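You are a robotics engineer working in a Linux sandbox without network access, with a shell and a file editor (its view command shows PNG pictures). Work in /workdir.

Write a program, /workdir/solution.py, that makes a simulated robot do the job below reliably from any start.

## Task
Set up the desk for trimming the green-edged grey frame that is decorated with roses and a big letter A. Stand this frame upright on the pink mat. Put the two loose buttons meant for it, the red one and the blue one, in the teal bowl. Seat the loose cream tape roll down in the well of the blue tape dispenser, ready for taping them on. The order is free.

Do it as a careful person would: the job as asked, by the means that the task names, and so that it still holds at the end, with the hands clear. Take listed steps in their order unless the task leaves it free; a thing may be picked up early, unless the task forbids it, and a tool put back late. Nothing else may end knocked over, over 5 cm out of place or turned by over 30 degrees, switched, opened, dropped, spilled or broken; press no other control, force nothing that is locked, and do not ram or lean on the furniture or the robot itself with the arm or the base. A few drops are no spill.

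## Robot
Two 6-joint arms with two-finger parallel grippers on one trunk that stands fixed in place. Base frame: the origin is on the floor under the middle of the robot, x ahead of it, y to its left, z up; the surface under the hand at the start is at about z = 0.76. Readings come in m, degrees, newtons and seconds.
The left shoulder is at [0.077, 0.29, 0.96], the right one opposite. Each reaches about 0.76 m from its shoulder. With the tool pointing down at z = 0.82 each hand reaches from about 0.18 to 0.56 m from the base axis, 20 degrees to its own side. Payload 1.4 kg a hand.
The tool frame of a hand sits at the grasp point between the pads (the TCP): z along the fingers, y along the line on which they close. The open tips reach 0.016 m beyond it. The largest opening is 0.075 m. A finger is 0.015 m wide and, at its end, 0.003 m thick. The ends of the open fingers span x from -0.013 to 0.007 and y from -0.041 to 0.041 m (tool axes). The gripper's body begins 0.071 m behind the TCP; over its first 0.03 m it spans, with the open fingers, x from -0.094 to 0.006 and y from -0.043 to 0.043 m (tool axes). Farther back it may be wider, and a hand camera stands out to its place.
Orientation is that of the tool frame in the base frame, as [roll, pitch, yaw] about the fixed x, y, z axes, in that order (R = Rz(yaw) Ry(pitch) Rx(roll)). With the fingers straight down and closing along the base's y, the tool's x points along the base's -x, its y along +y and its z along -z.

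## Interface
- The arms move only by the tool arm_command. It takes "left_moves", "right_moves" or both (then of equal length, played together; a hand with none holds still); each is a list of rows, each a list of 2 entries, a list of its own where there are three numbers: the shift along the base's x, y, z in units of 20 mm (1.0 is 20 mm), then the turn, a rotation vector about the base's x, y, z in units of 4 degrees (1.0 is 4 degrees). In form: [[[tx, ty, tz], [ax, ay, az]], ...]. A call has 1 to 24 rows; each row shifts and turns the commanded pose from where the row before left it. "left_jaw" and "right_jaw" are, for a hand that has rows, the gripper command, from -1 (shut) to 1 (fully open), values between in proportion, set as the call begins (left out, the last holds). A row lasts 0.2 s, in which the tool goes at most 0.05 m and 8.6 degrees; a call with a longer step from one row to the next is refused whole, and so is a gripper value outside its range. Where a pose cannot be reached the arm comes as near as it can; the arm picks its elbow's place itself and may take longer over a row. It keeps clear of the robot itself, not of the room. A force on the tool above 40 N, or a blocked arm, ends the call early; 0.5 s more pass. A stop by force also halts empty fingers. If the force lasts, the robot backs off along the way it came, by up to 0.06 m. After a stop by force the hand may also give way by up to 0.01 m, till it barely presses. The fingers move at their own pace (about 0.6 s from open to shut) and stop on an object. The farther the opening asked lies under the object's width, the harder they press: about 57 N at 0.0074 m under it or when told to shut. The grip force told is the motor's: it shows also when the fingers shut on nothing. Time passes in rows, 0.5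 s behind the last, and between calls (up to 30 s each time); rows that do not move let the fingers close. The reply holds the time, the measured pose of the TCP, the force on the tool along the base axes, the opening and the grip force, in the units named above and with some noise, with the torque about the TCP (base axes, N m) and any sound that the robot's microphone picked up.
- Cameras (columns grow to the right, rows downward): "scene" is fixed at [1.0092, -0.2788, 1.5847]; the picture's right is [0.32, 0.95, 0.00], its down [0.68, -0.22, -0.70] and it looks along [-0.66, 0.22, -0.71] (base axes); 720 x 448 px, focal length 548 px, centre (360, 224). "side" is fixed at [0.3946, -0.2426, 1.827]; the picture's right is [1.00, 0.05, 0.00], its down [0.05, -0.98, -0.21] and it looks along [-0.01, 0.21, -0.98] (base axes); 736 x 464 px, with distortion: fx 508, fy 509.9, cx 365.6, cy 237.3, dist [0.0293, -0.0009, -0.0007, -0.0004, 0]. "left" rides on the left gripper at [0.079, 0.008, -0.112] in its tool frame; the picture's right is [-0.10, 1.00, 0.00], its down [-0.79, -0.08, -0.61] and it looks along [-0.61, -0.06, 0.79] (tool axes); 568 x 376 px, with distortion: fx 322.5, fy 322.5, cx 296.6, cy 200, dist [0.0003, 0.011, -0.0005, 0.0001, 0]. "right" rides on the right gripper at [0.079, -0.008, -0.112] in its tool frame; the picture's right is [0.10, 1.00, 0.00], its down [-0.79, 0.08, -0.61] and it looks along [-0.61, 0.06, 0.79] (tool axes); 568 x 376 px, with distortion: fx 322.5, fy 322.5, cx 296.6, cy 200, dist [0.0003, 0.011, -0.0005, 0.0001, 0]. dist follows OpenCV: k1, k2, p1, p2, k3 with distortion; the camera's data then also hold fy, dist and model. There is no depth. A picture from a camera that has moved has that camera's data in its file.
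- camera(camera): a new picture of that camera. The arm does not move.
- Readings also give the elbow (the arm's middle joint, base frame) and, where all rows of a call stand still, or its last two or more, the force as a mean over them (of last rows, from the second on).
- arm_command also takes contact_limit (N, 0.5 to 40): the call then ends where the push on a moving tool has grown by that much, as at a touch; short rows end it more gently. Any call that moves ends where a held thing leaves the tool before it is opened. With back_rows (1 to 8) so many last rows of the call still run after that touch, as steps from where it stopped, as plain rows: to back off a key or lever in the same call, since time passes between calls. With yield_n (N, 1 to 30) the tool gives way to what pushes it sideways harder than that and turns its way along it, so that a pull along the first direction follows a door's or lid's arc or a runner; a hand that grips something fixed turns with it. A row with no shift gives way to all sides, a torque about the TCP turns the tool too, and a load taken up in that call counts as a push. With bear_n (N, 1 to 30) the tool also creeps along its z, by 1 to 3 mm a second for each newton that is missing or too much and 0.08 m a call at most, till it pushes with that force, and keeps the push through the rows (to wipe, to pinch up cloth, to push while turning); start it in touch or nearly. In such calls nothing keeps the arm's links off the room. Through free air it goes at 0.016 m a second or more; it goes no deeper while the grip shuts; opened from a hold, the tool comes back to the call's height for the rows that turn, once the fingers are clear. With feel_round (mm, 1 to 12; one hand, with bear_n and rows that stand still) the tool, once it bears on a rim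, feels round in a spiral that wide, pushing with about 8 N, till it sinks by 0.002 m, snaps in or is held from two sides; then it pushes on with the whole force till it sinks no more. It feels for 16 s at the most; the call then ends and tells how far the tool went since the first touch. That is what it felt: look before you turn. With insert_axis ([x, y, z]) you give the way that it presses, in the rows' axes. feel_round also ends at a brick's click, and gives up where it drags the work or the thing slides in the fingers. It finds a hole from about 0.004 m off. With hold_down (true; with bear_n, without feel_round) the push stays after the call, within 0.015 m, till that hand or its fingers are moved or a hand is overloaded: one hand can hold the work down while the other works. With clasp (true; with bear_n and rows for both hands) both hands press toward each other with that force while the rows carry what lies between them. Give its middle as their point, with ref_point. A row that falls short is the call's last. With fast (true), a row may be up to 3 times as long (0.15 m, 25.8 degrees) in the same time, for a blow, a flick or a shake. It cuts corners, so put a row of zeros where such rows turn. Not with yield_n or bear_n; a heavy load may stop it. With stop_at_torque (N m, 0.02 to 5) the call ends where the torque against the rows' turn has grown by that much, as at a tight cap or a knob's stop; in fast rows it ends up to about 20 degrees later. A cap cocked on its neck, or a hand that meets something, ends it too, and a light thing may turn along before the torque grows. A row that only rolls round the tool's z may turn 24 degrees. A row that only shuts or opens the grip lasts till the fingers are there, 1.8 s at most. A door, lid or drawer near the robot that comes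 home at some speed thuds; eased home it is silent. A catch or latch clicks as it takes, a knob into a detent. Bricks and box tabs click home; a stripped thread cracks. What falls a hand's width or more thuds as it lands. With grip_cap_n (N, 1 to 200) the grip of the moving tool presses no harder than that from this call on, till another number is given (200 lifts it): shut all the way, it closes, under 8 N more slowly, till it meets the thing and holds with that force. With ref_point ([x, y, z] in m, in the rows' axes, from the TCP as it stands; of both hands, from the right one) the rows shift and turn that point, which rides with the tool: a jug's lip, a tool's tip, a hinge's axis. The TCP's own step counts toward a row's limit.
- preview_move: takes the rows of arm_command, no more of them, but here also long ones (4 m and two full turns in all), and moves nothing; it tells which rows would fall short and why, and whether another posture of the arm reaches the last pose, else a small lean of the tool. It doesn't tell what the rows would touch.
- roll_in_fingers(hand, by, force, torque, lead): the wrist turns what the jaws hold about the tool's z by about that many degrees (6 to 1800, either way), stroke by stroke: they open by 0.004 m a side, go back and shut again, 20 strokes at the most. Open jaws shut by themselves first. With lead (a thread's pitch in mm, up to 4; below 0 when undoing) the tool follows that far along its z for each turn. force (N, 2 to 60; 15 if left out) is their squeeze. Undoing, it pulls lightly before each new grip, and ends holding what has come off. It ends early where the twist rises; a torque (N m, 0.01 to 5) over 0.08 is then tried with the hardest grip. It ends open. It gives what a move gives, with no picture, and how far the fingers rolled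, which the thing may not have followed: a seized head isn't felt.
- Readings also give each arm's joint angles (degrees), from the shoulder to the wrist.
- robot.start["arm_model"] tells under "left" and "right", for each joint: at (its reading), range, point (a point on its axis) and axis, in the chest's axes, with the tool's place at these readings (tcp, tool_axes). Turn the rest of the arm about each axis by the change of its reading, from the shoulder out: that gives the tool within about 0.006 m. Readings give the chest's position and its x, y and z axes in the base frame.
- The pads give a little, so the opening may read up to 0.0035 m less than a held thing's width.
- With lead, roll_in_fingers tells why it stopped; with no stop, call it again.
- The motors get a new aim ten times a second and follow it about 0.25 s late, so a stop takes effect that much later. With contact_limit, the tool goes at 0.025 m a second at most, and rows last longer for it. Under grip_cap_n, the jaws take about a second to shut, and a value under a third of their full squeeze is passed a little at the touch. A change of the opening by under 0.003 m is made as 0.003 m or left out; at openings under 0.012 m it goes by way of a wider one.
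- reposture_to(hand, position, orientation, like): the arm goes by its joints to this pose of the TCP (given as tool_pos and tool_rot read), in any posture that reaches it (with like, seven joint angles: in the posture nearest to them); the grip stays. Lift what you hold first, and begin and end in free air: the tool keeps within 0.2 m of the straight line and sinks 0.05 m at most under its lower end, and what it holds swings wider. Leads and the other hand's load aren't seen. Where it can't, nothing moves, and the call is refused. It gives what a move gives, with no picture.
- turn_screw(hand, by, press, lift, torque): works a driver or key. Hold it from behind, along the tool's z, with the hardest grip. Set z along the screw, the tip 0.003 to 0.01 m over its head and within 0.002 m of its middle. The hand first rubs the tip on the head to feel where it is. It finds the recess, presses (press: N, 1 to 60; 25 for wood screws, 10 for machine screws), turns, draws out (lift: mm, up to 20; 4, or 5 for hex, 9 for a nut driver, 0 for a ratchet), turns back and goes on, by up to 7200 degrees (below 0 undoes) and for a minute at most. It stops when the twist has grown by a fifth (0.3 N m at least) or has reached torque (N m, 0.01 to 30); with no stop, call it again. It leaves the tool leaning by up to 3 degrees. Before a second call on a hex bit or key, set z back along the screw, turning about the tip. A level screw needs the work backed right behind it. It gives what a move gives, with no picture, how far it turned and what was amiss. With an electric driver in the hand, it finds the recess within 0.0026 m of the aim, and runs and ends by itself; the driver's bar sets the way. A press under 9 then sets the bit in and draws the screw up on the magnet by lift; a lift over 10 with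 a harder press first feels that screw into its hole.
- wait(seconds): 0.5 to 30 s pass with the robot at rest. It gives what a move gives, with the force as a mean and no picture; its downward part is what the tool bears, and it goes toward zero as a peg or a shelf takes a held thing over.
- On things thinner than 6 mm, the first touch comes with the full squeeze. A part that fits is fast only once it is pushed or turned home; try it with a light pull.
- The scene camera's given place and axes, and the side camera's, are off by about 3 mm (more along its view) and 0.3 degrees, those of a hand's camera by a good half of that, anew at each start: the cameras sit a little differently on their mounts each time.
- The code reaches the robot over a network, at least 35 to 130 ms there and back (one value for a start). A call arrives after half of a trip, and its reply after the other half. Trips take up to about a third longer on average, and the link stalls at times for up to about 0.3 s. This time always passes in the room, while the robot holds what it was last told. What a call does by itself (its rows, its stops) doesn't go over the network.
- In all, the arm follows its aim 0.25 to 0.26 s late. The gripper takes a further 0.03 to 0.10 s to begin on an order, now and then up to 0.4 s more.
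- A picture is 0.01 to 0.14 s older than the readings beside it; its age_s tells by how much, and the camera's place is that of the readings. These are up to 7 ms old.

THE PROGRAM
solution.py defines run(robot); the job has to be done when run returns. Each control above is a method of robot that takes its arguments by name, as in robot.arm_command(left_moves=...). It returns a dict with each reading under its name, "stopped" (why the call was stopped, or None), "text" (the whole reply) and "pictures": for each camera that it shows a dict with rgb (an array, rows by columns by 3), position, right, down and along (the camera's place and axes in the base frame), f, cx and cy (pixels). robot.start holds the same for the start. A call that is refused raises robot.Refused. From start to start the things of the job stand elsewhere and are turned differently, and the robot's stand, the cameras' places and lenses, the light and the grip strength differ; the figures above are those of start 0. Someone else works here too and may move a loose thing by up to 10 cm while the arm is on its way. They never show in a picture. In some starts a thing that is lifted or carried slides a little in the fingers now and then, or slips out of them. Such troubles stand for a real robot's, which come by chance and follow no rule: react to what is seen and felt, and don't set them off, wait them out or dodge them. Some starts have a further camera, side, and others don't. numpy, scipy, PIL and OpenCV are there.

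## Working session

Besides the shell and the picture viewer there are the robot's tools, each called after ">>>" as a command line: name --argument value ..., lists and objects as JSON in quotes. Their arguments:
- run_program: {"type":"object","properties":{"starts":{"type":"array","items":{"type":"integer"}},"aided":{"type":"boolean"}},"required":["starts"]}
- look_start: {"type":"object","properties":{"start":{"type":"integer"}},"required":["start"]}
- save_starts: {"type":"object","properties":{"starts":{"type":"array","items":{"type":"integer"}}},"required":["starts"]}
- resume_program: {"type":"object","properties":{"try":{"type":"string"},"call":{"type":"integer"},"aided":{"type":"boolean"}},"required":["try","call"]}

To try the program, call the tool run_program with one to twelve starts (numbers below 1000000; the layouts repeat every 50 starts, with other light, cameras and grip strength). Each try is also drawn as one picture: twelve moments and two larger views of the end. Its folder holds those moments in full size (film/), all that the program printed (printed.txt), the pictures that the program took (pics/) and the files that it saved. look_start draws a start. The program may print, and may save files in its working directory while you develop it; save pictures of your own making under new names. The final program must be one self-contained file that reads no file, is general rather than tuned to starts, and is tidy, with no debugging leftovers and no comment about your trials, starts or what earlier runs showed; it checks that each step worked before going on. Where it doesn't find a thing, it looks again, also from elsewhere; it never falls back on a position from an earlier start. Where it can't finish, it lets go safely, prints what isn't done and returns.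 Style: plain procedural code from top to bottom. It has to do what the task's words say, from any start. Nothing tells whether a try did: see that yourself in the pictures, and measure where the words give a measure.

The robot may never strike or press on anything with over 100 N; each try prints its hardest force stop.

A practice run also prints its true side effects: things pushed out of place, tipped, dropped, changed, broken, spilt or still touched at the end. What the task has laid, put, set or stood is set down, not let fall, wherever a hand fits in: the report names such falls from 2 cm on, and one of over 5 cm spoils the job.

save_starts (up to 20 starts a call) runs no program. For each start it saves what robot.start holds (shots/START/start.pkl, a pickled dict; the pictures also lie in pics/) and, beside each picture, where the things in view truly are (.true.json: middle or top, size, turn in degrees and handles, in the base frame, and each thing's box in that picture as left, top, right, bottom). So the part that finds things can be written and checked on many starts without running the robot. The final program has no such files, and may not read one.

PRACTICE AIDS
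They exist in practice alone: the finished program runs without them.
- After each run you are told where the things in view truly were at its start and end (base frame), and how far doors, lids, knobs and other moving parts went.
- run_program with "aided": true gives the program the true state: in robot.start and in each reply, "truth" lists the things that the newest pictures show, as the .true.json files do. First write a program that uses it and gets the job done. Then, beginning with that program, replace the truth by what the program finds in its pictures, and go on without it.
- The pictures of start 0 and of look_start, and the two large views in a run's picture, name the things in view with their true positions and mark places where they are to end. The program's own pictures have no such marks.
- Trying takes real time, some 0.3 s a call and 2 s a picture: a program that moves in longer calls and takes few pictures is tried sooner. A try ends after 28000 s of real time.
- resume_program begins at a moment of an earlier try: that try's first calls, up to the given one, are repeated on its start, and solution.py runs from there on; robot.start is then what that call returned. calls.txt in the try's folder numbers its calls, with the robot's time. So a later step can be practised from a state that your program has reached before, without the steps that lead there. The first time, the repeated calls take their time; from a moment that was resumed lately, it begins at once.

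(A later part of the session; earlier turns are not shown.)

```bash
cd /workdir/dev; cat src/p5.py
```

```text
# ---------------------------------------------------------------- keeping clear

STAND = np.vstack([block(span(0.04, 0.16, 0.02), span(-0.44, 0.44, 0.02), [0.82, 0.855]),
                   block([0.02, 0.06, 0.1], [-0.34, -0.3, -0.26, 0.26, 0.3, 0.34], span(0.87, 1.0, 0.02)),
                   block([-0.02], [-0.02, 0.02], span(0.87, 1.5, 0.02))])
FINGER_BALLS = 26


def arm_balls(hand, q, opening):
    """Centres and radii of balls that cover the gripper and the forearm."""
    finger = [(0.003, 0.001, 0.011, 0.005), (-0.004, 0.001, 0.011, 0.005), (0.001, 0.003, 0, 0.007),
              (-0.01, 0.003, 0, 0.007), (0, 0.006, -0.017, 0.01), (-0.02, 0.006, -0.017, 0.01)]
    finger += [(x, 0.01, -0.038, 0.013) for x in (-0.002, -0.022, -0.042)]
    finger += [(x, 0.014, -0.063, 0.017) for x in (-0.004, -0.03, -0.055, -0.08)]
    balls = [(x, side * (opening / 2 + y), z, r) for x, y, z, r in finger for side in (-1, 1)]
    balls += [(x, y, -0.08, 0.026) for x in (-0.077, -0.044, -0.011) for y in (-0.028, 0, 0.028)]
    balls += [(-0.044, 0, z, 0.046) for z in (-0.12, -0.16, -0.2)]
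    balls += [(0.087, 0.008 * SIDE[hand], -0.124, 0.022), (0.055, 0, -0.14, 0.018), (0.02, 0, -0.155, 0.018)]
    balls = np.array(balls)
    _, elbow, wrist = chain(hand, q + arms[hand]["error"][:6])
    forearm = elbow[..., None, :] + np.linspace(0, 1, 5)[:, None] * (wrist - elbow)[..., None, :]
    return np.concatenate([carry(true_pose(hand, q), balls[:, :3]), forearm], -2), np.r_[balls[:, 3], [0.055] * 5]


def obstacles(hand, *ignored, other_at=PARK):
    centres, radii = arm_balls(OTHER[hand], other_at, 0.075)
    shell = centres[:, None] + radii[:, None, None] * np.vstack([np.eye(3), -np.eye(3)])
    parts = [STAND, state["clutter"], shell.reshape(-1, 3)] + [body(name) for name in things if name not in ignored]
    return cKDTree(np.vstack(parts))


def clearance(hand, q, opening, tree, load=None, touching=False):
    """The least distance from the arm, and from the points that it carries, to the desk and the obstacles."""
    centres, radii = arm_balls(hand, q, opening)
    if load is not None:
        centres, radii = np.concatenate([centres, carry(true_pose(hand, q), load)], -2), np.r_[radii, np.zeros(len(load))]
    height = centres[..., 2] - DESK + 0.03 * touching * (np.arange(len(radii)) < FINGER_BALLS)
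    return (np.minimum(tree.query(centres, distance_upper_bound=0.1)[0], height) - radii).min(-1).clip(max=0.045)


def elbow_room(hand, q):
    """From 0 to 1: how wide a berth the low parts of the arm give the clutter, whose thin parts may be unseen."""
    centres, radii = arm_balls(hand, q, 0.04)
    above = np.maximum(centres[..., 2] - radii - DESK - 0.18, 0)
    return ramp((room(state["aside"], centres) - radii + 3 * above).min(-1), -0.03, 0.1)


def travel(hand, goal, speed=0.16):
    """Go to the joint readings goal by a short way that keeps clear. False if there is none, or on a stop."""
    name, grip = state["held"].get(hand, (None, None))
    tree, start = obstacles(hand, name, other_at=joints(OTHER[hand])), joints(hand)
    load = None if name is None else carry(grip, MODELS[name]["body"][::1 + len(MODELS[name]["body"]) // 150])
    ends = clearance(hand, np.array([start, goal]), gap(hand), tree, load)
    for count, wildness in [(1, 0.0), (70, 1.0), (150, 2.0), (300, 3.0)]:
        size = wildness * rng.uniform(0.15, 1, (count, 1, 1))
        inner = start + np.sort(rng.uniform(0, 1, (count, 2, 1)), 1) * (goal - start)
        inner += size * (rng.normal(size=(count, 2, 6)) * [6, 6, 8, 9, 7, 7] + [0, -12, 0, 6, 0, 0])
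        corners = np.concatenate([np.tile(start, (count, 1, 1)), inner.clip(LOW + 2, HIGH - 2), np.tile(goal, (count, 1, 1))], 1)
        ways = np.concatenate([np.linspace(corners[:, k], corners[:, k + 1], 13, axis=1) for k in range(3)], 1)
        places = true_pose(hand, ways)[..., :3, 3]
        steps = np.linalg.norm(np.diff(places, axis=1, prepend=places[:, :1]), axis=-1)
        steps += 0.002 * np.abs(np.diff(ways, axis=1, prepend=ways[:, :1])).max(-1)
        gone, free = steps.cumsum(1), clearance(hand, ways, gap(hand), tree, load)
        wanted = np.minimum(ends[0] + 0.1 * gone, ends[1] + 0.1 * (gone[:, -1:] - gone)) - 0.004
        safe = (free >= np.minimum(wanted, 0.03 - 0.006 * wildness)).all(1)
        crowding = 1 - elbow_room(hand, ways)
        height = 0 if name is None else 8 * (places[..., 2] - places[:, [0, -1], 2].max(1, keepdims=True)).clip(0)
        cost = (steps * (1 + 6 * ramp(free, 0.03, 0) ** 2 + 2 * crowding + height)).sum(1)
        if safe.any() and (wildness or crowding.max() < crowding[0, [0, -1]].max() + 0.2):
            arrived = follow(hand, corners[np.argmin(np.where(safe, cost, np.inf)), 1:], speed)
            if np.abs(arms[hand]["aim"] - arms[hand]["drag"] - joints(hand)).max() > 1.5:
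                arms[hand]["aim"] = joints(hand) + arms[hand]["drag"]
            return arrived
    return False


# ---------------------------------------------------------------- choosing grasps and places

DOWN = turn(Y, 180.0)
OPENING = {"frame": 0.058, "roll": 0.048, "red button": 0.04, "blue button": 0.04}
WIDTH = {"frame": (0.006, 0.032), "roll": (0.0145, 0.022), "red button": (0.014, 0.025), "blue button": (0.014, 0.025)}
HOME = {"frame": None, "roll": "dispenser", "red button": "bowl", "blue button": "bowl"}
TIPS = block([-0.004, 0.007], [0.0], [0.016])
BACK = shift(-0.055 * Z)
RELEASE = 0.047


def lift(name):
    return shift((0.03 if name == "frame" else 0.05) * Z)


def tips_at(height, yaw, tilt):
    """Tool poses, tilted about the closing line, with the low part of the finger ends at a height over the origin."""
    T = turn(Z, yaw) @ DOWN @ turn(Y, tilt) @ shift(0.004 * np.tanh(tilt / 36)[:, None] * X - TIPS.mean(0))
    return shift((height - carry(T, TIPS)[..., 2].min(-1))[:, None] * Z) @ T


def grasps(name):
    """Tool poses, in the thing's axes, at which it can be held, and what each costs."""
    if name == "frame":
        table = np.array([(x, lean, flip) for lean in range(-90, 91, 15) for x in (-0.045, 0.053) for flip in (-90, 90)
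                          if abs(lean) <= 15 or lean * x < 0], float)
        x, lean, flip = table.T
        T = BOARD @ shift(np.stack([x, 0.154 + 0 * x, 0.006 + 0 * x], 1)) @ turn(Z, lean) @ turn(X, 90.0) @ turn(Z, flip + 90)
        return T, 0.15 * (x > 0) + 0.3 * (lean / 90) ** 2
    if name == "roll":
        yaw, tilt = block([-90.0, 90.0], span(-60, 50, 10)).T
        return tips_at(ROLL_RADIUS + 0.01, yaw, tilt), 0.4 * (tilt / 45) ** 2 + 0.3 * (tilt / 45) ** 4
    yaw, tilt = block(span(0, 345, 15), span(-48, 36, 12)).T
    return tips_at(0.0, yaw, tilt), 0.7 * (tilt / 45) ** 2


def berth(name, T):
    """How far, up to 0.06 m, the thing at the poses T would keep from the clutter and the other things."""
    tree = cKDTree(np.vstack([state["clutter"]] + [body(other) for other in things if other != name]))
    points = MODELS[name]["body"]
    points = points[(points[:, 2] < 0.03) | (np.arange(len(points)) % 7 == 0)]
    return tree.query(carry(T, points), distance_upper_bound=0.06)[0].min(-1).clip(max=0.06)


def goals(name):
    """Poses at which the thing is to be let go, and what each costs."""
    if name == "frame":
        middle = PLAN[state["mat"] > 0].mean(0)
        spots_on_mat = PLAN[::2, ::2][state["mat"][::2, ::2] > 0.045]
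        T = shift(spots_on_mat[:, None] + 0.002 * Z) @ turn(Z, span(0, 350, 10))
        T = T[room(state["mat"], carry(T, FEET)).min(-1) > 0.007]
        edge, free = room(state["mat"], carry(T, FEET)).min(-1), berth(name, T)
        costs = 2 * (ramp(edge, 0.022, 0.005) ** 2 + ramp(free, 0.028, 0.01) ** 2 + np.linalg.norm(T[:, :3, 3] - middle, axis=1))
        return T[free > 0.012], costs[free > 0.012]
    if name == "roll":
        return things["dispenser"] @ shift((RELEASE - ROLL_RADIUS) * Z) @ turn(Z, np.array([-90.0, 90.0])), np.zeros(2)
    yaws, heights = span(0, 345, 15), [0.016, 0.025]
    yaw, heading, tilt, height = np.vstack([block(yaws, [0], [0], heights), block(yaws, yaws[::4], [16, 32], heights)]).T
    T = things["bowl"] @ shift(height[:, None] * Z) @ turn(Z, heading) @ turn(X, tilt) @ turn(Z, yaw - heading)
    return T, 0.4 * (tilt / 32) ** 2 + 100 * (height - heights[0])


def stations(name, T):
    """The tool at the thing, lifted with it, and drawn back from it."""
    return np.stack([T, lift(name) @ T, T @ BACK], -3)


def ease(hand, name, T):
    """How well the joints reach the stations of the tool poses T: at most 1, and very low where they don't."""
    spare = margin(joints_for(hand, stations(name, T))).min(-1)
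    return np.where(spare > 1.5, ramp(spare, 0, 16) - 0.5 * (1 + T[..., 2, 2]), -99)


def space(hand, name, T, opening, tree):
    """How well the arm keeps clear at the stations of the reachable tool poses T."""
    q = joints_for(hand, stations(name, T))
    free = clearance(hand, q, opening, tree, touching=True).min(-1)
    return np.where(free > 0.002, 1.5 * ramp(free, 0, 0.02) + 1.5 * elbow_room(hand, q[:, 0]), -99)


def best_places(hand, name, holds, places, costs):
    """For each hold (a tool pose in the thing's axes) the best of the places, and its score."""
    scores = np.array([ease(hand, name, places @ hold) - costs for hold in holds])
    order = np.argsort(-scores + rng.uniform(0, 0.15, scores.shape), axis=1)[:, :max(16, 300 // len(holds))]
    scores = np.take_along_axis(scores, order, 1)
    able = scores > -50
    tree = obstacles(hand, name, "dispenser" if name == "roll" else None)
    scores[able] += space(hand, name, (places[order] @ holds[:, None])[able], WIDTH[name][1] + 0.008, tree)
    return places[order[np.arange(len(holds)), scores.argmax(1)]], scores.max(1)


def sources(name):
    """Poses as from which the thing can be taken, and what each costs.

    Frame and roll turn a little to meet fingers that close askew, and the roll is the same all round its axle.
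    """
    if name == "frame":
        pivot, (yaw, lean, spin) = shift(0.048 * Y), block(span(-24, 24, 12), [0], [0]).T
    elif name == "roll" and not resting_on(name):
        pivot, (yaw, lean, spin) = shift(0.04 * Z), block(span(-30, 30, 15), span(-24, 24, 12), span(-45, 45, 15)).T
    else:
        pivot, (yaw, lean, spin) = np.eye(4), np.zeros((3, 1))
    spun = shift(ROLL_RADIUS * Z) @ turn(X, spin) @ shift(-ROLL_RADIUS * Z)
    T = things[name] @ pivot @ turn(Z, yaw) @ turn(Y, lean) @ inverse(pivot) @ spun
    return T, np.abs(yaw) / 15 + np.abs(lean) / 10 + 0.4 * (spin / 45) ** 2


def plan_move(name, places, costs):
    """The best hand, grasp and place for moving a thing to one of the places, or None."""
    holds, hold_costs = grasps(name)
    starts, start_costs = sources(name)
    plans = []
    for hand in SIDE:
        T = starts[:, None] @ holds
        scores = ease(hand, name, T) - hold_costs - start_costs[:, None]
        able = scores > -50
        scores[able] += space(hand, name, T[able], OPENING[name], obstacles(hand, name, resting_on(name)))
        picks = [k for k in np.argsort(-scores.max(0))[:30] if scores[:, k].max() > -50]
        if picks and len(places):
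            for k, place, score in zip(picks, *best_places(hand, name, holds[picks], places, costs)):
                start = scores[:, k].argmax()
                plans.append({"name": name, "hand": hand, "hold": holds[k], "place": place, "score": score + scores[start, k],
                              "skew": inverse(things[name]) @ starts[start]})
    plans = [plan for plan in plans if plan["score"] > -50]
    return max(plans, key=lambda plan: plan["score"] + 0.3 * state["setbacks"] * rng.uniform(), default=None)


def resting_on(name):
    return "dispenser" if name == "roll" and things[name][2, 3] > DESK + 0.006 else None


def free_places(name):
    """Poses on the bare desk at which the thing could be set down, and what each costs."""
    T = standing(*block(span(0.265, 0.615, 0.035), span(-0.32, 0.36, 0.04), span(0, 330, 30)).T)
    T = T[(room(state["desk"], T[:, :3, 3]) > 0.08) & (room(state["mat"], T[:, :3, 3]) == 0)]
    free = berth(name, T)
    costs = 2 * np.linalg.norm(T[:, :3, 3] - things[name][:3, 3], axis=1) - 0.7 * ramp(free, 0.03, 0.06)
    return T[free > 0.03], costs[free > 0.03]


def stopovers(name):
    """Free places from which one of the hands could take the thing to its goal."""
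    T, free_costs = free_places(name)
    holds, hold_costs = grasps(name)
    places, costs = goals(name)
    onward = np.full(len(T), -99.0)
    for hand in SIDE if len(places) and len(T) else ():
        for hold, score in zip(holds, best_places(hand, name, holds, places, costs)[1] - hold_costs):
            if score > -50:
                onward = np.maximum(onward, ease(hand, name, T @ hold) + score)
    return T[onward > -50], (free_costs - onward)[onward > -50]
```

```bash
cd /workdir/dev; cat src/p6.py
```

```text
# ---------------------------------------------------------------- keeping track of the things

SURVEY = np.array([[-24.0, -10, 97, 75, 56, 108], [42, 10, 72, 82, 100, 30], [36, -28, 109, 74, 117, -96]])
LIKELY, SURE = 0.85, 1.1


def note(*words):
    pass


def fit_here(name, pictures):
    return refine(MODELS[name], pictures, things[name], [0.004, 0.004, 0, 0, 0, 0.05 * (len(MODELS[name]["yaws"]) > 1)])


def fit_on_desk(name, pictures, around, reach):
    taken = np.vstack([state["clutter"]] + [body(other) for other in things if other != name])
    return search(MODELS[name], pictures, around, reach, taken[taken[:, 2] < DESK + 0.024], keep=3 if reach[0] < 0.2 else 6)


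def fit_at_home(name, pictures):
    """The best fit of a button in the bowl, or of the roll seated in the dispenser or caught higher up in it."""
    if name != "roll":
        return search(MODELS[name], pictures, things["bowl"][:2, 3], (0.024, 0.024), rest=shift(0.007 * Z))
    under = things["dispenser"] @ turn(Z, 90.0) @ shift(-ROLL_RADIUS * Z)
    caught, score = refine(MODELS["roll"], pictures, under @ shift(BRINK * Z), [0.001, 0.004, 0.002, 0, 0, 0.02])
    return best_of([refine(SEATED_ROLL, pictures, under @ shift(SEAT * Z), [0.001, 0.001, 0.0005, 0, 0, 0.01]),
                    (caught, score + 0.2)])


def done(name):
    if name not in things or HOME[name] not in [None, *things]:
        return False
    T = things[name]
    if name == "frame":
        return "mat" in state and T[2, 2] > 0.95 and room(state["mat"], carry(T, FEET * 0.9)).min() > 0
    place = carry(inverse(things[HOME[name]]) @ T, np.array([ROLL_RADIUS * Z]))[0]
    if name == "roll":
        return np.hypot(*place[:2]) < 0.006 and place[2] < SEAT + 0.008
    return np.hypot(*place[:2]) < 0.036


def put_away(name):
    return HOME.get(name) is not None and done(name)


def find(name, pictures):
    """Look for a thing all over the desk, at its goal and at its last place. Forget it if it is nowhere."""
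    fits = [fit_on_desk(name, pictures, *([(0.53, 0.0), (0.36, 0.52)] if state["mapped"] else [(0.47, 0.0), (0.32, 0.52)]))]
    if HOME.get(name) in things:
        T, score = fit_at_home(name, pictures)
        fits.append((T, score + (0.35 if done(name) else -0.3)))
    if name in things and not put_away(name):
        T, score = fit_here(name, pictures)
        fits.append((T, score + 0.2))
    things[name], score = best_of(fits)
    note("find", name, things[name], [fit[1] for fit in fits])
    if score < SURE:
        del things[name]


def refit(name, pictures, close=True):
    """Follow a thing with new pictures. False if they show it neither at its place nor near it.

    Unless they are close views, they only tell whether someone has moved it.
    """
    here = there = fit_here(name, pictures)
    if here[1] < (1.45 if close else SURE):
        there = fit_on_desk(name, pictures, things[name][:2, 3], (0.125, 0.125))
    moved = there[1] > max(SURE, here[1] + (0.15 if close else 0.4))
    if close or moved or here[1] < SURE:
        note("refit", name, (there if moved else here)[0], [here[1], there[1]], moved)
    if moved or (close and here[1] > LIKELY):
        things[name] = (there if moved else here)[0]
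    return moved or here[1] > LIKELY


def moved_since(before):
    return any(np.abs(carry(before[name], MODELS[name]["body"]) - body(name)).max() > 0.015 for name in before if name in things)


def watch(fixed, *busy):
    """Check with the fixed cameras' pictures whether the things at rest are where they were."""
    for name in things:
        if name not in busy and not put_away(name) and not resting_on(name):
            refit(name, fixed, close=False)


def park(hand):
    return np.abs(joints(hand) - PARK).max() < 3 or travel(hand, PARK, 0.2)


def map_grain():
    """Take the scene camera's view of the desk as the map, and lay the side camera's onto it."""
    scene = look("scene")
    state["fixed"]["scene"] = scene["pose"]
    add_to_map(scene)
    if "side" in state["robot"].start["pictures"]:
        side = look("side")
        if register(side, np.array([0.006] * 3 + [0.01] * 3)) is not None:
            state["fixed"]["side"] = side["pose"]
            add_to_map(side)


def survey(wander=0.0):
    """Look the desk over with all cameras, and find everything anew."""
    first, pictures = not state["fixed"], []
    for hand in SIDE:
        park(hand)
    if first:
        map_grain()
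        for hand in SIDE:
            pictures.append(unpack(state["robot"].start["pictures"][hand]))
            place_hand_picture(hand, pictures[-1])
    for hand in SIDE:
        for q in SURVEY + wander * rng.normal(size=SURVEY.shape) * [12, 4, 4, 2, 8, 15]:
            if travel(hand, q.clip(LOW + 4, HIGH - 4), 0.2):
                pictures.append(look(hand))
        park(hand)
    pictures = [picture for picture in pictures if picture["placed"]]
    for picture in pictures if first else ():
        add_to_map(picture)
    pictures += fixed_views()
    if not state["mapped"]:
        state["clutter"] = state["clutter"][:0]
    for name in MODELS:
        find(name, pictures)
    if things and not state["mapped"]:
        state["mapped"] = map_desk(pictures) and len(things) == len(MODELS)


# ---------------------------------------------------------------- taking and placing

def holding(hand):
    return hand in state["held"] and WIDTH[state["held"][hand][0]][0] < gap(hand) < WIDTH[state["held"][hand][0]][1]


def close_view(hand):
    """A picture from the hand once the arm has come to rest, which takes longer when it is stretched."""
    send(hand, np.tile(arms[hand]["aim"], (5 if joints(hand)[2] < 50 else 1, 1)))
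    return look(hand)


def approach(plan):
    """Bring the open fingers round the thing. False if the plan no longer holds."""
    name, hand, before = plan["name"], plan["hand"], dict(things)

    def target():
        return things[name] @ plan["skew"] @ plan["hold"]

    def as_planned(fixed):
        if not refit(name, [close_view(hand)] + (fixed if name == "frame" else [])):
            del things[name]
        return name in things and not moved_since(before)

    set_fingers(hand, OPENING[name])
    if not travel(hand, joints_for(hand, target() @ BACK)):
        return False
    fixed = fixed_views()
    watch(fixed, name)
    if not as_planned(fixed):
        return False
    hover = shift(0.009 * (name != "frame") * Z)
    if not (slide(hand, hover @ target() @ shift(-0.028 * Z), exact=False) and slide(hand, hover @ target(), 0.04)):
        return False
    if not as_planned(fixed_views() if name == "frame" else []):
        return False
    if name == "frame":
        return trim(hand, target(), 0.003)
    for _ in range(3):
        trim(hand, hover @ target(), 0.002 if name == "roll" else 0.0015)
        height = sink(hand, target(), 0.0 if name == "roll" else 0.007)
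        miss = (inverse(target()) @ tool(hand))[:3, 3]
        note("down", height, miss)
        if abs(miss[0]) < 0.004 and (abs(height) < 0.004 if name == "roll" else height < 0.0055):
            return True
    return False


def regauge(hand, pictures):
    """Measure how the frame or the roll sits in the fingers, where it may have slid."""
    name, grip = state["held"][hand]
    T = pictures[0]["pose"] @ inverse(arms[hand]["mount"])
    sway = [0.04, 0.04, 0.04] if name == "frame" else [0.015, 0, 0.015]
    firm = refine(MODELS[name], pictures, T @ grip, np.r_[0.0007, 0.0015, 0.0007, sway], T)
    slid = refine(MODELS[name], pictures, T @ grip, np.r_[0.006, 0.0015, 0.006, sway * np.array([1, 3, 1])], T)
    fit, score = slid if slid[1] > firm[1] + 0.08 else firm
    note("regauge", name, fit, [firm[1], slid[1]], untwist(inverse(T) @ fit @ inverse(grip)))
    if score > 0.7:
        state["held"][hand] = name, inverse(T) @ fit
    return score > 0.7


def take(plan):
    name, hand = plan["name"], plan["hand"]
    if not approach(plan):
        return False
    set_fingers(hand, 0.0, 2, grip_cap_n=200)
    grip = inverse(tool(hand)) @ things[name] @ plan["skew"]
    state["held"][hand] = name, shift(-(grip @ plan["hold"])[1, 3] * Y) @ grip
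    note("took", name, hand)
    return holding(hand) and slide(hand, lift(name) @ tool(hand), 0.06) and holding(hand)


def tool_for(hand, place):
    return place @ inverse(state["held"][hand][1])


def new_place(plan, places, costs):
    """Give the plan the best of the places for the thing as it is held now. False if none will do."""
    if not len(places):
        return False
    hold = inverse(state["held"][plan["hand"]][1])
    (plan["place"],), (score,) = best_places(plan["hand"], plan["name"], hold[None], places, costs)
    return score > -50


def bring(plan):
    """Carry the held thing over its place, choosing a new one if things were moved meanwhile. Gives views from there."""
    name, hand = plan["name"], plan["hand"]
    home = HOME[name] if plan["final"] else None
    for _ in range(3):
        before = {other: things[other] for other in things if other != name}
        over = lift(name) @ plan["place"]
        ways = [joints_for(hand, T) for T in (tool_for(hand, over), over @ plan["hold"])]
        if not any(margin(q) > -1 and travel(hand, q, 0.13) for q in ways) or not holding(hand):
            return None
        pictures = [close_view(hand)] + fixed_views()
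        held = carry(tool(hand) @ state["held"][hand][1], MODELS[name]["body"])
        unhidden = [without(picture, held) for picture in pictures]
        watch(unhidden[1:], name, home)
        if home and not refit(home, unhidden[:1] if home == "dispenser" else unhidden):
            if not refit(home, unhidden[1:], close=False) or not moved_since(before):
                del things[home]
                return None
        if not moved_since(before):
            if home:
                plan["place"] = things[home] @ inverse(before[home]) @ plan["place"]
            return pictures
        if not new_place(plan, *(goals(name) if plan["final"] else free_places(name))):
            return None
    return None


def back_off(hand):
    for away in (tool(hand) @ BACK, tool(hand) @ shift(-0.035 * Z), shift(0.04 * Z) @ tool(hand)):
        if margin(line(hand, tool(hand), away)).min() > -3:
            return slide(hand, away, exact=False)
    return False


def let_go(hand, opening):
    """Open the fingers and draw them back along their length. Where they are hemmed in, open them a little higher."""
    name, grip = state["held"].pop(hand)
    for _ in range(4):
        things[name] = tool(hand) @ grip
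        set_fingers(hand, opening, 2)
        if gap(hand) > opening - 0.005:
            break
        set_fingers(hand, 0.0, 2)
        slide(hand, shift(0.006 * Z) @ tool(hand))
    back_off(hand)


def set_down(plan):
    """Stand the held thing on the desk or the mat."""
    name, hand = plan["name"], plan["hand"]
    pictures = bring(plan)
    if not pictures:
        return False
    if "button" not in name:
        regauge(hand, pictures)
    place = plan["place"]
    trim(hand, tool_for(hand, shift(0.014 * Z) @ place), 0.003)
    height = sink(hand, tool_for(hand, place), 0.004)
    note("down", height)
    if not holding(hand) or height > 0.016:
        return False
    let_go(hand, OPENING[name])
    T = things[name]
    things[name] = shift((place[2, 3] - DESK) * Z) @ standing(T[0, 3], T[1, 3], np.degrees(np.arctan2(T[1, 0], T[0, 0])))
    if not refit(name, [close_view(hand)] + fixed_views()):
        del things[name]
    return name in things


def drop_in_bowl(plan):
    name, hand = plan["name"], plan["hand"]
    if not bring(plan):
        return False
    trim(hand, tool_for(hand, shift(0.035 * Z) @ plan["place"]), 0.003)
    height = sink(hand, tool_for(hand, plan["place"]))
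    note("down", height)
    if not holding(hand) or height > 0.012:
        return False
    let_go(hand, gap(hand) + 0.011)
    things[name], score = fit_at_home(name, [close_view(hand)] + fixed_views())
    note("in bowl", name, things[name], [score])
    if score < LIKELY:
        del things[name]
    return name in things


def axle(hand):
    """Where the middle of the held roll lies in the dispenser's axes."""
    return carry(inverse(things["dispenser"]) @ tool(hand) @ state["held"][hand][1], np.array([ROLL_RADIUS * Z]))[0]


def feel_in(plan, aim):
    """Lower the roll into the well, aiming a little off by aim. True if its axle ends in the slots or on their brink.

    The fingers' ends stay over the walls. Where the roll brushes the tape that lies out to the cutter, it only goes down.
    """
    hand = plan["hand"]
    middle = carry(state["held"][hand][1], np.array([ROLL_RADIUS * Z]))[0]

    def lower_to(height, gain=0.8):
        steer(hand, carry(things["dispenser"], np.array([[*aim, height]]))[0], middle, gain)
        note("step", axle(hand))

    trim(hand, tool_for(hand, shift((0.1 - RELEASE) * Z) @ plan["place"]), 0.003)
    for upper, lower in ((0.094, 0.087), (0.079, 0.071)):
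        lower_to(upper)
        lower_to(lower)
        if lower < 0.08 and axle(hand)[2] > 0.077:
            return False
        for _ in range(4):
            close_view(hand)
            if np.hypot(*axle(hand)[:2] - aim) < 0.0012:
                break
            lower_to(axle(hand)[2])
        note("near", axle(hand))
    tips = carry(tool(hand), TIPS)[:, 2].min() - DESK - axle(hand)[2]
    depth = np.clip(WALL_TOP + 0.005 - tips, RELEASE, WALL_TOP)
    lower_to(0.062, 0.5)
    lower_to(max(depth, 0.053), 0.0)
    if abs(axle(hand)[2] - BRINK) > 0.002:
        lower_to(max(depth, axle(hand)[2] - 0.007), 0.0)
    note("down", axle(hand), tips)
    return axle(hand)[2] < WALL_TOP or (axle(hand)[2] < BRINK + 0.0035 and abs(axle(hand)[0]) < 0.0022)


def settle(hand):
    """Ease the grip so that the axle drops home. If one of its ends hangs on a wall, nudge the roll to either side."""
    across = things["dispenser"][:3, 1]
    centred = shift(-axle(hand)[1] * across) @ tool(hand)
    set_fingers(hand, ROLL_WIDTH + 0.006, 2)
    for side in np.sign(axle(hand)[1]) * np.array([-1, 1]):
        things["roll"], score = fit_at_home("roll", [close_view(hand)])
        note("loose", "roll", things["roll"], [score])
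        if done("roll") or not slide(hand, shift(0.0055 * side * across) @ centred, 0.02, exact=False):
            break


def seat_roll(plan):
    hand = plan["hand"]
    for aim in np.array([(-0.5, 0), (-1.2, 1.2), (-0.5, -1.2), (-1.2, 0), (-0.5, 2.2), (-1.2, -2.2)]) / 1000:
        pictures = bring(plan)
        if not pictures:
            return False
        regauge(hand, pictures)
        if feel_in(plan, aim) and holding(hand):
            settle(hand)
            let_go(hand, 0.036)
            things["roll"], score = fit_at_home("roll", [close_view(hand)] + fixed_views())
            note("seated", "roll", things["roll"], [score])
            if score < SURE:
                del things["roll"]
            return done("roll")
        note("blocked", axle(hand))
        slide(hand, shift((0.1 - axle(hand)[2]) * Z) @ tool(hand), exact=False)
    return False


def free_hand(plan):
    """After a setback: set down what the hand still holds, open it and draw it back."""
    name, hand = plan["name"], plan["hand"]
    plan = dict(plan, final=False)
    for _ in range(2):
        if holding(hand):
            things[name] = tool(hand) @ state["held"][hand][1]
            if new_place(plan, *free_places(name)):
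                set_down(plan)
    if holding(hand):
        held = carry(tool(hand) @ state["held"][hand][1], MODELS[name]["body"])
        sink(hand, shift((DESK - held[:, 2].min()) * Z) @ tool(hand))
    if hand in state["held"]:
        let_go(hand, OPENING[name])
        del things[name]
    elif tool(hand)[2, 3] < DESK + 0.2:
        back_off(hand)


# ---------------------------------------------------------------- the job

JOBS = {"roll": "the tape roll is not seated in the dispenser", "frame": "the frame does not stand on the mat",
        "red button": "the red button is not in the bowl", "blue button": "the blue button is not in the bowl"}


def next_plan(names):
    """An easy move of one of the things to its goal, else the best move there is, perhaps to a stopover."""
    plans = []
    for name in names:
        plan = plan_move(name, *goals(name))
        if plan and plan["score"] > 5:
            return dict(plan, final=True)
        plans += [dict(plan, final=True)] if plan else []
    for name in names:
        plan = plan_move(name, *stopovers(name))
        plans += [dict(plan, final=False, score=plan["score"] / 2 - 1 - state["stopovers"].count(name))] if plan else []
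    return max(plans, key=lambda plan: plan["score"], default=None)


def carry_out(plan):
    if not park(OTHER[plan["hand"]]) or not take(plan):
        return False
    if not plan["final"]:
        state["stopovers"].append(plan["name"])
    if plan["name"] == "frame" or not plan["final"]:
        return set_down(plan)
    return seat_roll(plan) if plan["name"] == "roll" else drop_in_bowl(plan)


def begin(robot):
    things.clear()
    state.clear()
    state.update(robot=robot, reply=robot.start, fixed={}, held={}, setbacks=0, stopovers=[], mapped=False,
                 clutter=np.zeros((0, 3)), aside=np.ones(PLAN.shape[:2]))
    state["map"], state["weight"] = np.zeros((2,) + GRID.shape[:2], np.float32)
    for hand in SIDE:
        read = pose(Rotation.from_euler("xyz", robot.start[hand + "_tool_rot"], degrees=True).as_matrix(),
                    robot.start[hand + "_tool_pos"])
        arms[hand] = {"aim": joints(hand), "drag": np.zeros(6), "seen_at": joints(hand), "error": np.zeros(18),
                      "doubt": np.diag(ERROR_SPREAD**2),
                      "mount": inverse(read) @ unpack(robot.start["pictures"][hand])["pose"]}


def run(robot):
    begin(robot)
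    surveys = 0
    for _ in range(30):
        open_jobs = [name for name in JOBS if not done(name)]
        plan = None
        if len(things) == len(MODELS) or surveys > 1:
            plan = next_plan([name for name in open_jobs if name in things and HOME[name] in [None, *things] and "mat" in state])
        if plan:
            note("plan", plan)
            surveys = 0
            if not carry_out(plan):
                note("setback")
                state["setbacks"] += 1
                free_hand(plan)
        elif surveys < (3 if open_jobs else 1):
            survey(wander=float(surveys > 0))
            surveys += 1
        else:
            break
    for hand in SIDE:
        park(hand)
    left = [JOBS[name] for name in JOBS if not done(name)]
    print("Not done: " + "; ".join(left) + "." if left else "Done.")
```

```bash
cd /workdir/dev; cat src/p2.py
```

```text
# ---------------------------------------------------------------- pictures

CELL = 0.0015
GRID = block(np.arange(0.05, 1.0, CELL), np.arange(-0.65, 0.65, CELL), [DESK]).reshape(634, -1, 3)
FINGER = [[(0.007, 0.015, 0.003), (-0.004, 0.015, 0.003), (0.009, -0.03, 0.016), (-0.038, -0.03, 0.014)],
          [(0.009, -0.03, 0.016), (-0.038, -0.03, 0.014), (0.011, -0.072, 0.03), (-0.09, -0.066, 0.026)]]


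def blur(image, sigma):
    return cv2.GaussianBlur(image, (0, 0), sigma)


def project(picture, points):
    """Pixels of points in the picture; far outside it for points that are not in front of it."""
    c = ((points - picture["pose"][:3, 3]) @ picture["pose"][:3, :3]).astype(np.float32)
    depth = np.maximum(c[..., 2], 0.005)
    x, y = np.clip(c[..., 0] / depth, -3, 3), np.clip(c[..., 1] / depth, -3, 3)
    k1, k2, p1, p2, k3 = picture["lens"]
    r2 = np.minimum(x * x + y * y, 2)
    gain = 1 + r2 * (k1 + r2 * (k2 + r2 * k3))
    u = picture["f"] * (x * gain + 2 * p1 * x * y + p2 * (r2 + 2 * x * x)) + picture["cx"]
    v = picture["fy"] * (y * gain + 2 * p2 * x * y + p1 * (r2 + 2 * y * y)) + picture["cy"]
    return np.stack([u, v], -1).astype(np.float32)


def sample(image, pixels, smooth=cv2.INTER_LINEAR):
    """The image at the pixels (rows by columns by 2), zero outside it."""
    return cv2.remap(image, pixels, None, smooth)


def ramp(value, zero, one):
    return np.clip((value - zero) / (one - zero), 0, 1)


def hues(rgb):
    """Logarithms of red over green and of blue over green, and the brightness."""
    r, g, b = np.moveaxis(blur(rgb.astype(np.float32), 0.7) + 8, -1, 0)
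    return np.log(r / g), np.log(b / g), (r + g + b) / 3 - 8


def gripper_mask(picture, hand):
    """1 where the hand's camera sees past its own gripper."""
    mask = np.ones(picture["rgb"].shape[:2], np.uint8)
    T = picture["pose"] @ inverse(arms[hand]["mount"])
    parts = [block([-0.094, 0.012], [-0.052, 0.052], [-0.068, -0.085])]
    for side in (-1, 1):
        parts += [np.array([(x, side * (gap(hand) / 2 + y), z) for x, z, thick in part for y in (0, thick)])
                  for part in FINGER]
    for part in parts:
        cv2.fillConvexPoly(mask, cv2.convexHull(np.rint(project(picture, carry(T, part))).astype(np.int32)), 0)
    return cv2.erode(mask, np.ones((9, 9), np.uint8))


def arms_mask(picture):
    """1 where a fixed camera sees past both arms."""
    mask = np.ones(picture["rgb"].shape[:2], np.uint8)
    for hand in SIDE:
        centres, radii = arm_balls(hand, joints(hand), gap(hand))
        sizes = picture["f"] * radii / np.linalg.norm(centres - picture["pose"][:3, 3], axis=1)
        for pixel, size in zip(project(picture, centres), sizes):
            cv2.circle(mask, (int(pixel[0]), int(pixel[1])), int(size) + 2, 0, -1)
    return mask


def unpack(raw):
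    u, _, vt = np.linalg.svd(np.array([raw["right"], raw["down"], raw["along"]]).T)
    lens = raw.get("dist")
    return {"rgb": np.asarray(raw["rgb"]), "pose": pose(u @ vt, raw["position"]), "f": float(raw["f"]),
            "fy": float(raw.get("fy", raw["f"])), "cx": float(raw["cx"]), "cy": float(raw["cy"]),
            "lens": [0.0] * 5 if lens is None else [float(k) for k in lens]}


def footprint(picture, points):
    """The length on the desk that one pixel covers at these points."""
    eye = picture["pose"][:3, 3]
    return ((points - eye) ** 2).sum(-1) / (eye[2] - DESK) / picture["f"]


def seen_part(picture):
    """The slice of GRID that the picture shows sharply enough."""
    coarse = GRID[::8, ::8]
    i, j = np.nonzero(sample(picture["open"], project(picture, coarse)) * (footprint(picture, coarse) < 0.005))
    if not len(i):
        return np.s_[:32, :32]
    return np.s_[max(0, 8 * i.min() - 16):8 * i.max() + 16, max(0, 8 * j.min() - 16):8 * j.max() + 16]


def grain(picture, part):
    """The fine pattern of the desk and the mat as seen from above, and where it is valid."""
    points = GRID[part]
    pixels, size = project(picture, points), footprint(picture, points)
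    r, g, b = np.moveaxis(blur(picture["rgb"].astype(np.float32), 0.8) + 1, -1, 0)
    flat = ((r > 45) & (r > 1.04 * g) & (r > 1.3 * b) & ((r > 1.9 * b) | (r > 130))).astype(np.uint8)
    flat = cv2.morphologyEx(flat, cv2.MORPH_CLOSE, np.ones((7, 7), np.uint8)) * picture["open"]
    flat = cv2.erode(flat, np.ones((3, 3), np.uint8), borderValue=0)
    valid = (sample(flat, pixels, cv2.INTER_NEAREST) * (size < 0.005)).astype(np.float32)
    light = picture["rgb"].astype(np.float32) @ np.float32([0.15, 0.7, 0.15])
    typical = np.median(size[valid > 0]) if valid.any() else CELL
    if typical < CELL:
        light = blur(light, 0.5 * CELL / typical)
    light = np.log(sample(light, pixels, cv2.INTER_CUBIC).clip(0) + 10)

    def mean(image, sigma):
        return blur(image * valid, sigma) / (blur(valid, sigma) + 1e-4)

    detail = mean(light, 0.9) - mean(light, 3.5)
    return detail / np.sqrt(mean(detail**2, 5) + 0.008**2) * valid, valid


def add_to_map(picture):
    part = seen_part(picture)
    pattern, valid = grain(picture, part)
    weight = blur(valid, 2) * valid * (CELL / np.maximum(footprint(picture, GRID[part]), CELL)) ** 2
    total = state["weight"][part] + weight
    state["map"][part] += (pattern - state["map"][part]) * weight / (total + 1e-6)
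    state["weight"][part] = total


def desk_motion(points, eye):
    """How what a camera sees at these desk points moves with a twist of the camera about its eye."""
    rays = points - eye
    slides = np.stack([axis - np.outer(rays @ axis / rays[:, 2], Z) for axis in (X, Y)], 1)
    return np.concatenate([slides, np.cross(rays[:, None], slides)], -1)


def nudge(picture, by):
    picture["pose"] = pose(twist(by)[:3, :3] @ picture["pose"][:3, :3], picture["pose"][:3, 3] + by[:3])


def match_patches(picture, reach, spread):
    """Move the picture's pose to where most of its patches agree with the map, within reach cells."""
    part, half = seen_part(picture), 12
    pattern, valid = grain(picture, part)
    known = np.pad(state["map"], reach)[part[0].start or 0:, part[1].start or 0:]
    valid = valid * (state["weight"][part] > 0)
    corners = [(i, j) for i in range(0, len(valid) - 2 * half, half) for j in range(0, valid.shape[1] - 2 * half, half)
               if valid[i:i + 2 * half, j:j + 2 * half].mean() > 0.6]
    if len(corners) < 8:
        return
    corners = np.array(corners)[rng.permutation(len(corners))[:250]]
    wide = 2 * (half + reach)
    fits = np.array([cv2.matchTemplate(known[i:i + wide, j:j + wide], pattern[i:i + 2 * half, j:j + 2 * half],
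                                       cv2.TM_CCOEFF_NORMED) for i, j in corners]).clip(0) ** 2
    motion = desk_motion(GRID[part][tuple(corners.T + half)], picture["pose"][:3, 3]) / CELL
    prior, count = np.diag(spread**-2), len(corners)

    def agreement(twists, table):
        cells = np.rint(twists @ motion.reshape(-1, 6).T).astype(int).reshape(len(twists), count, 2) + reach
        inside = ((cells >= 0) & (cells <= 2 * reach)).all(-1)
        cells = cells.clip(0, 2 * reach)
        return (table[np.arange(count), cells[..., 0], cells[..., 1]] * inside).mean(1)

    peaks = np.stack(np.unravel_index(fits.reshape(count, -1).argmax(1), fits.shape[1:]), -1) - reach
    trust = (fits.max((1, 2)) - fits.mean((1, 2))) ** 2 + 1e-9
    picks = rng.choice(count, (3000, 3), p=trust / trust.sum())
    rows = motion[picks].reshape(-1, 6, 6).transpose(0, 2, 1)
    twists = np.linalg.solve(rows @ rows.transpose(0, 2, 1) + prior, rows @ peaks[picks].reshape(-1, 6, 1))[..., 0]
    stir = np.linalg.cholesky(np.linalg.inv(np.einsum("pab,pac->bc", motion, motion) / count + 4 * prior))
    widened = ndimage.maximum_filter(fits, (1, 3, 3))
    for step in np.repeat([1.0, 0.5, 0.25], 3):
        twists = twists[np.argsort(-agreement(twists, widened if step == 1 else fits))[:30]]
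        twists = np.vstack([twists, twists[rng.integers(30, size=400)] + step * rng.normal(size=(400, 6)) @ stir.T])
    nudge(picture, twists[agreement(twists, fits).argmax()])


def register(picture, spread):
    """Lay the picture onto the map of the grain. Gives the covariance of its new pose, or None."""
    before = picture["pose"]
    if spread[3:].max() > 0.015:
        match_patches(picture, 36, spread)
    match_patches(picture, 12, spread)
    part = seen_part(picture)
    known = state["map"][part]
    for _ in range(5):
        pattern, valid = grain(picture, part)
        valid = cv2.erode(valid * (state["weight"][part] > 0), np.ones((3, 3), np.uint8))
        energy = blur(known**2 * valid, 7) * blur(pattern**2 * valid, 7)
        weight = valid * ramp(blur(known * pattern * valid, 7) / np.sqrt(energy + 1e-4), 0.35, 0.75)
        used = weight > 0
        slope = np.stack(np.gradient((known + pattern) / 2, CELL), -1)[used]
        rows = np.einsum("pa,pab->pb", slope, desk_motion(GRID[part][used], picture["pose"][:3, 3]))
        information = rows.T * weight[used] @ rows + np.diag(spread**-2)
        nudge(picture, 1.3 * np.linalg.solve(information, rows.T * weight[used] @ (pattern - known)[used]))
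    picture["quality"] = weight.sum() / max(valid.sum(), 1)
    picture["area"] = weight.sum() * CELL**2
    if picture["quality"] < 0.22 or picture["area"] < 0.001:
        picture["pose"] = before
        return None
    return 20 * np.linalg.inv(information) + np.diag([0.0004] * 3 + [0.0015] * 3) ** 2


def place_hand_picture(hand, picture):
    """Find the true pose of a hand's picture, and learn the arm's error from it (a Kalman filter)."""
    arm = arms[hand]
    q = solve_joints(hand, picture["pose"] @ inverse(arm["mount"]))
    keep = np.r_[np.ones(12), np.full(6, 0.93 * np.exp(-np.linalg.norm(q - arm["seen_at"]) / 40))]
    arm["error"], arm["seen_at"] = arm["error"] * keep, q
    arm["doubt"] = arm["doubt"] * np.outer(keep, keep) + np.diag((1 - keep**2) * ERROR_SPREAD**2)
    expected = picture["pose"] = true_pose(hand, q) @ arm["mount"]
    picture["open"] = gripper_mask(picture, hand)
    slope = difference(true_pose(hand, q, arm["error"] + 1e-4 * np.eye(18)) @ arm["mount"], expected).T / 1e-4
    doubt = slope @ arm["doubt"] @ slope.T
    noise = register(picture, 1.5 * np.sqrt(np.diag(doubt)))
    picture["placed"] = False
    if noise is not None:
        miss = difference(picture["pose"], expected)
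        picture["miss"] = miss
        picture["chi"] = miss @ np.linalg.solve(doubt + noise, miss)
        picture["placed"] = picture["chi"] < 300 * picture["quality"] ** 2 + 10
    if picture["placed"]:
        gain, before = arm["doubt"] @ slope.T @ np.linalg.inv(doubt + noise), arm["error"]
        for _ in range(3):
            miss = difference(picture["pose"], true_pose(hand, q) @ arm["mount"])
            arm["error"] = before + gain @ (miss + slope @ (arm["error"] - before))
        arm["doubt"] = arm["doubt"] - gain @ slope @ arm["doubt"]
    picture["pose"] = true_pose(hand, q) @ arm["mount"]


def look(camera):
    picture = unpack(state["robot"].camera(camera=camera)["pictures"][camera])
    picture["camera"] = camera
    if camera in SIDE:
        place_hand_picture(camera, picture)
    else:
        picture["pose"] = state["fixed"].get(camera, picture["pose"])
        picture["open"] = arms_mask(picture)
    return picture


def fixed_views():
    return [look(camera) for camera in state["fixed"]]
```

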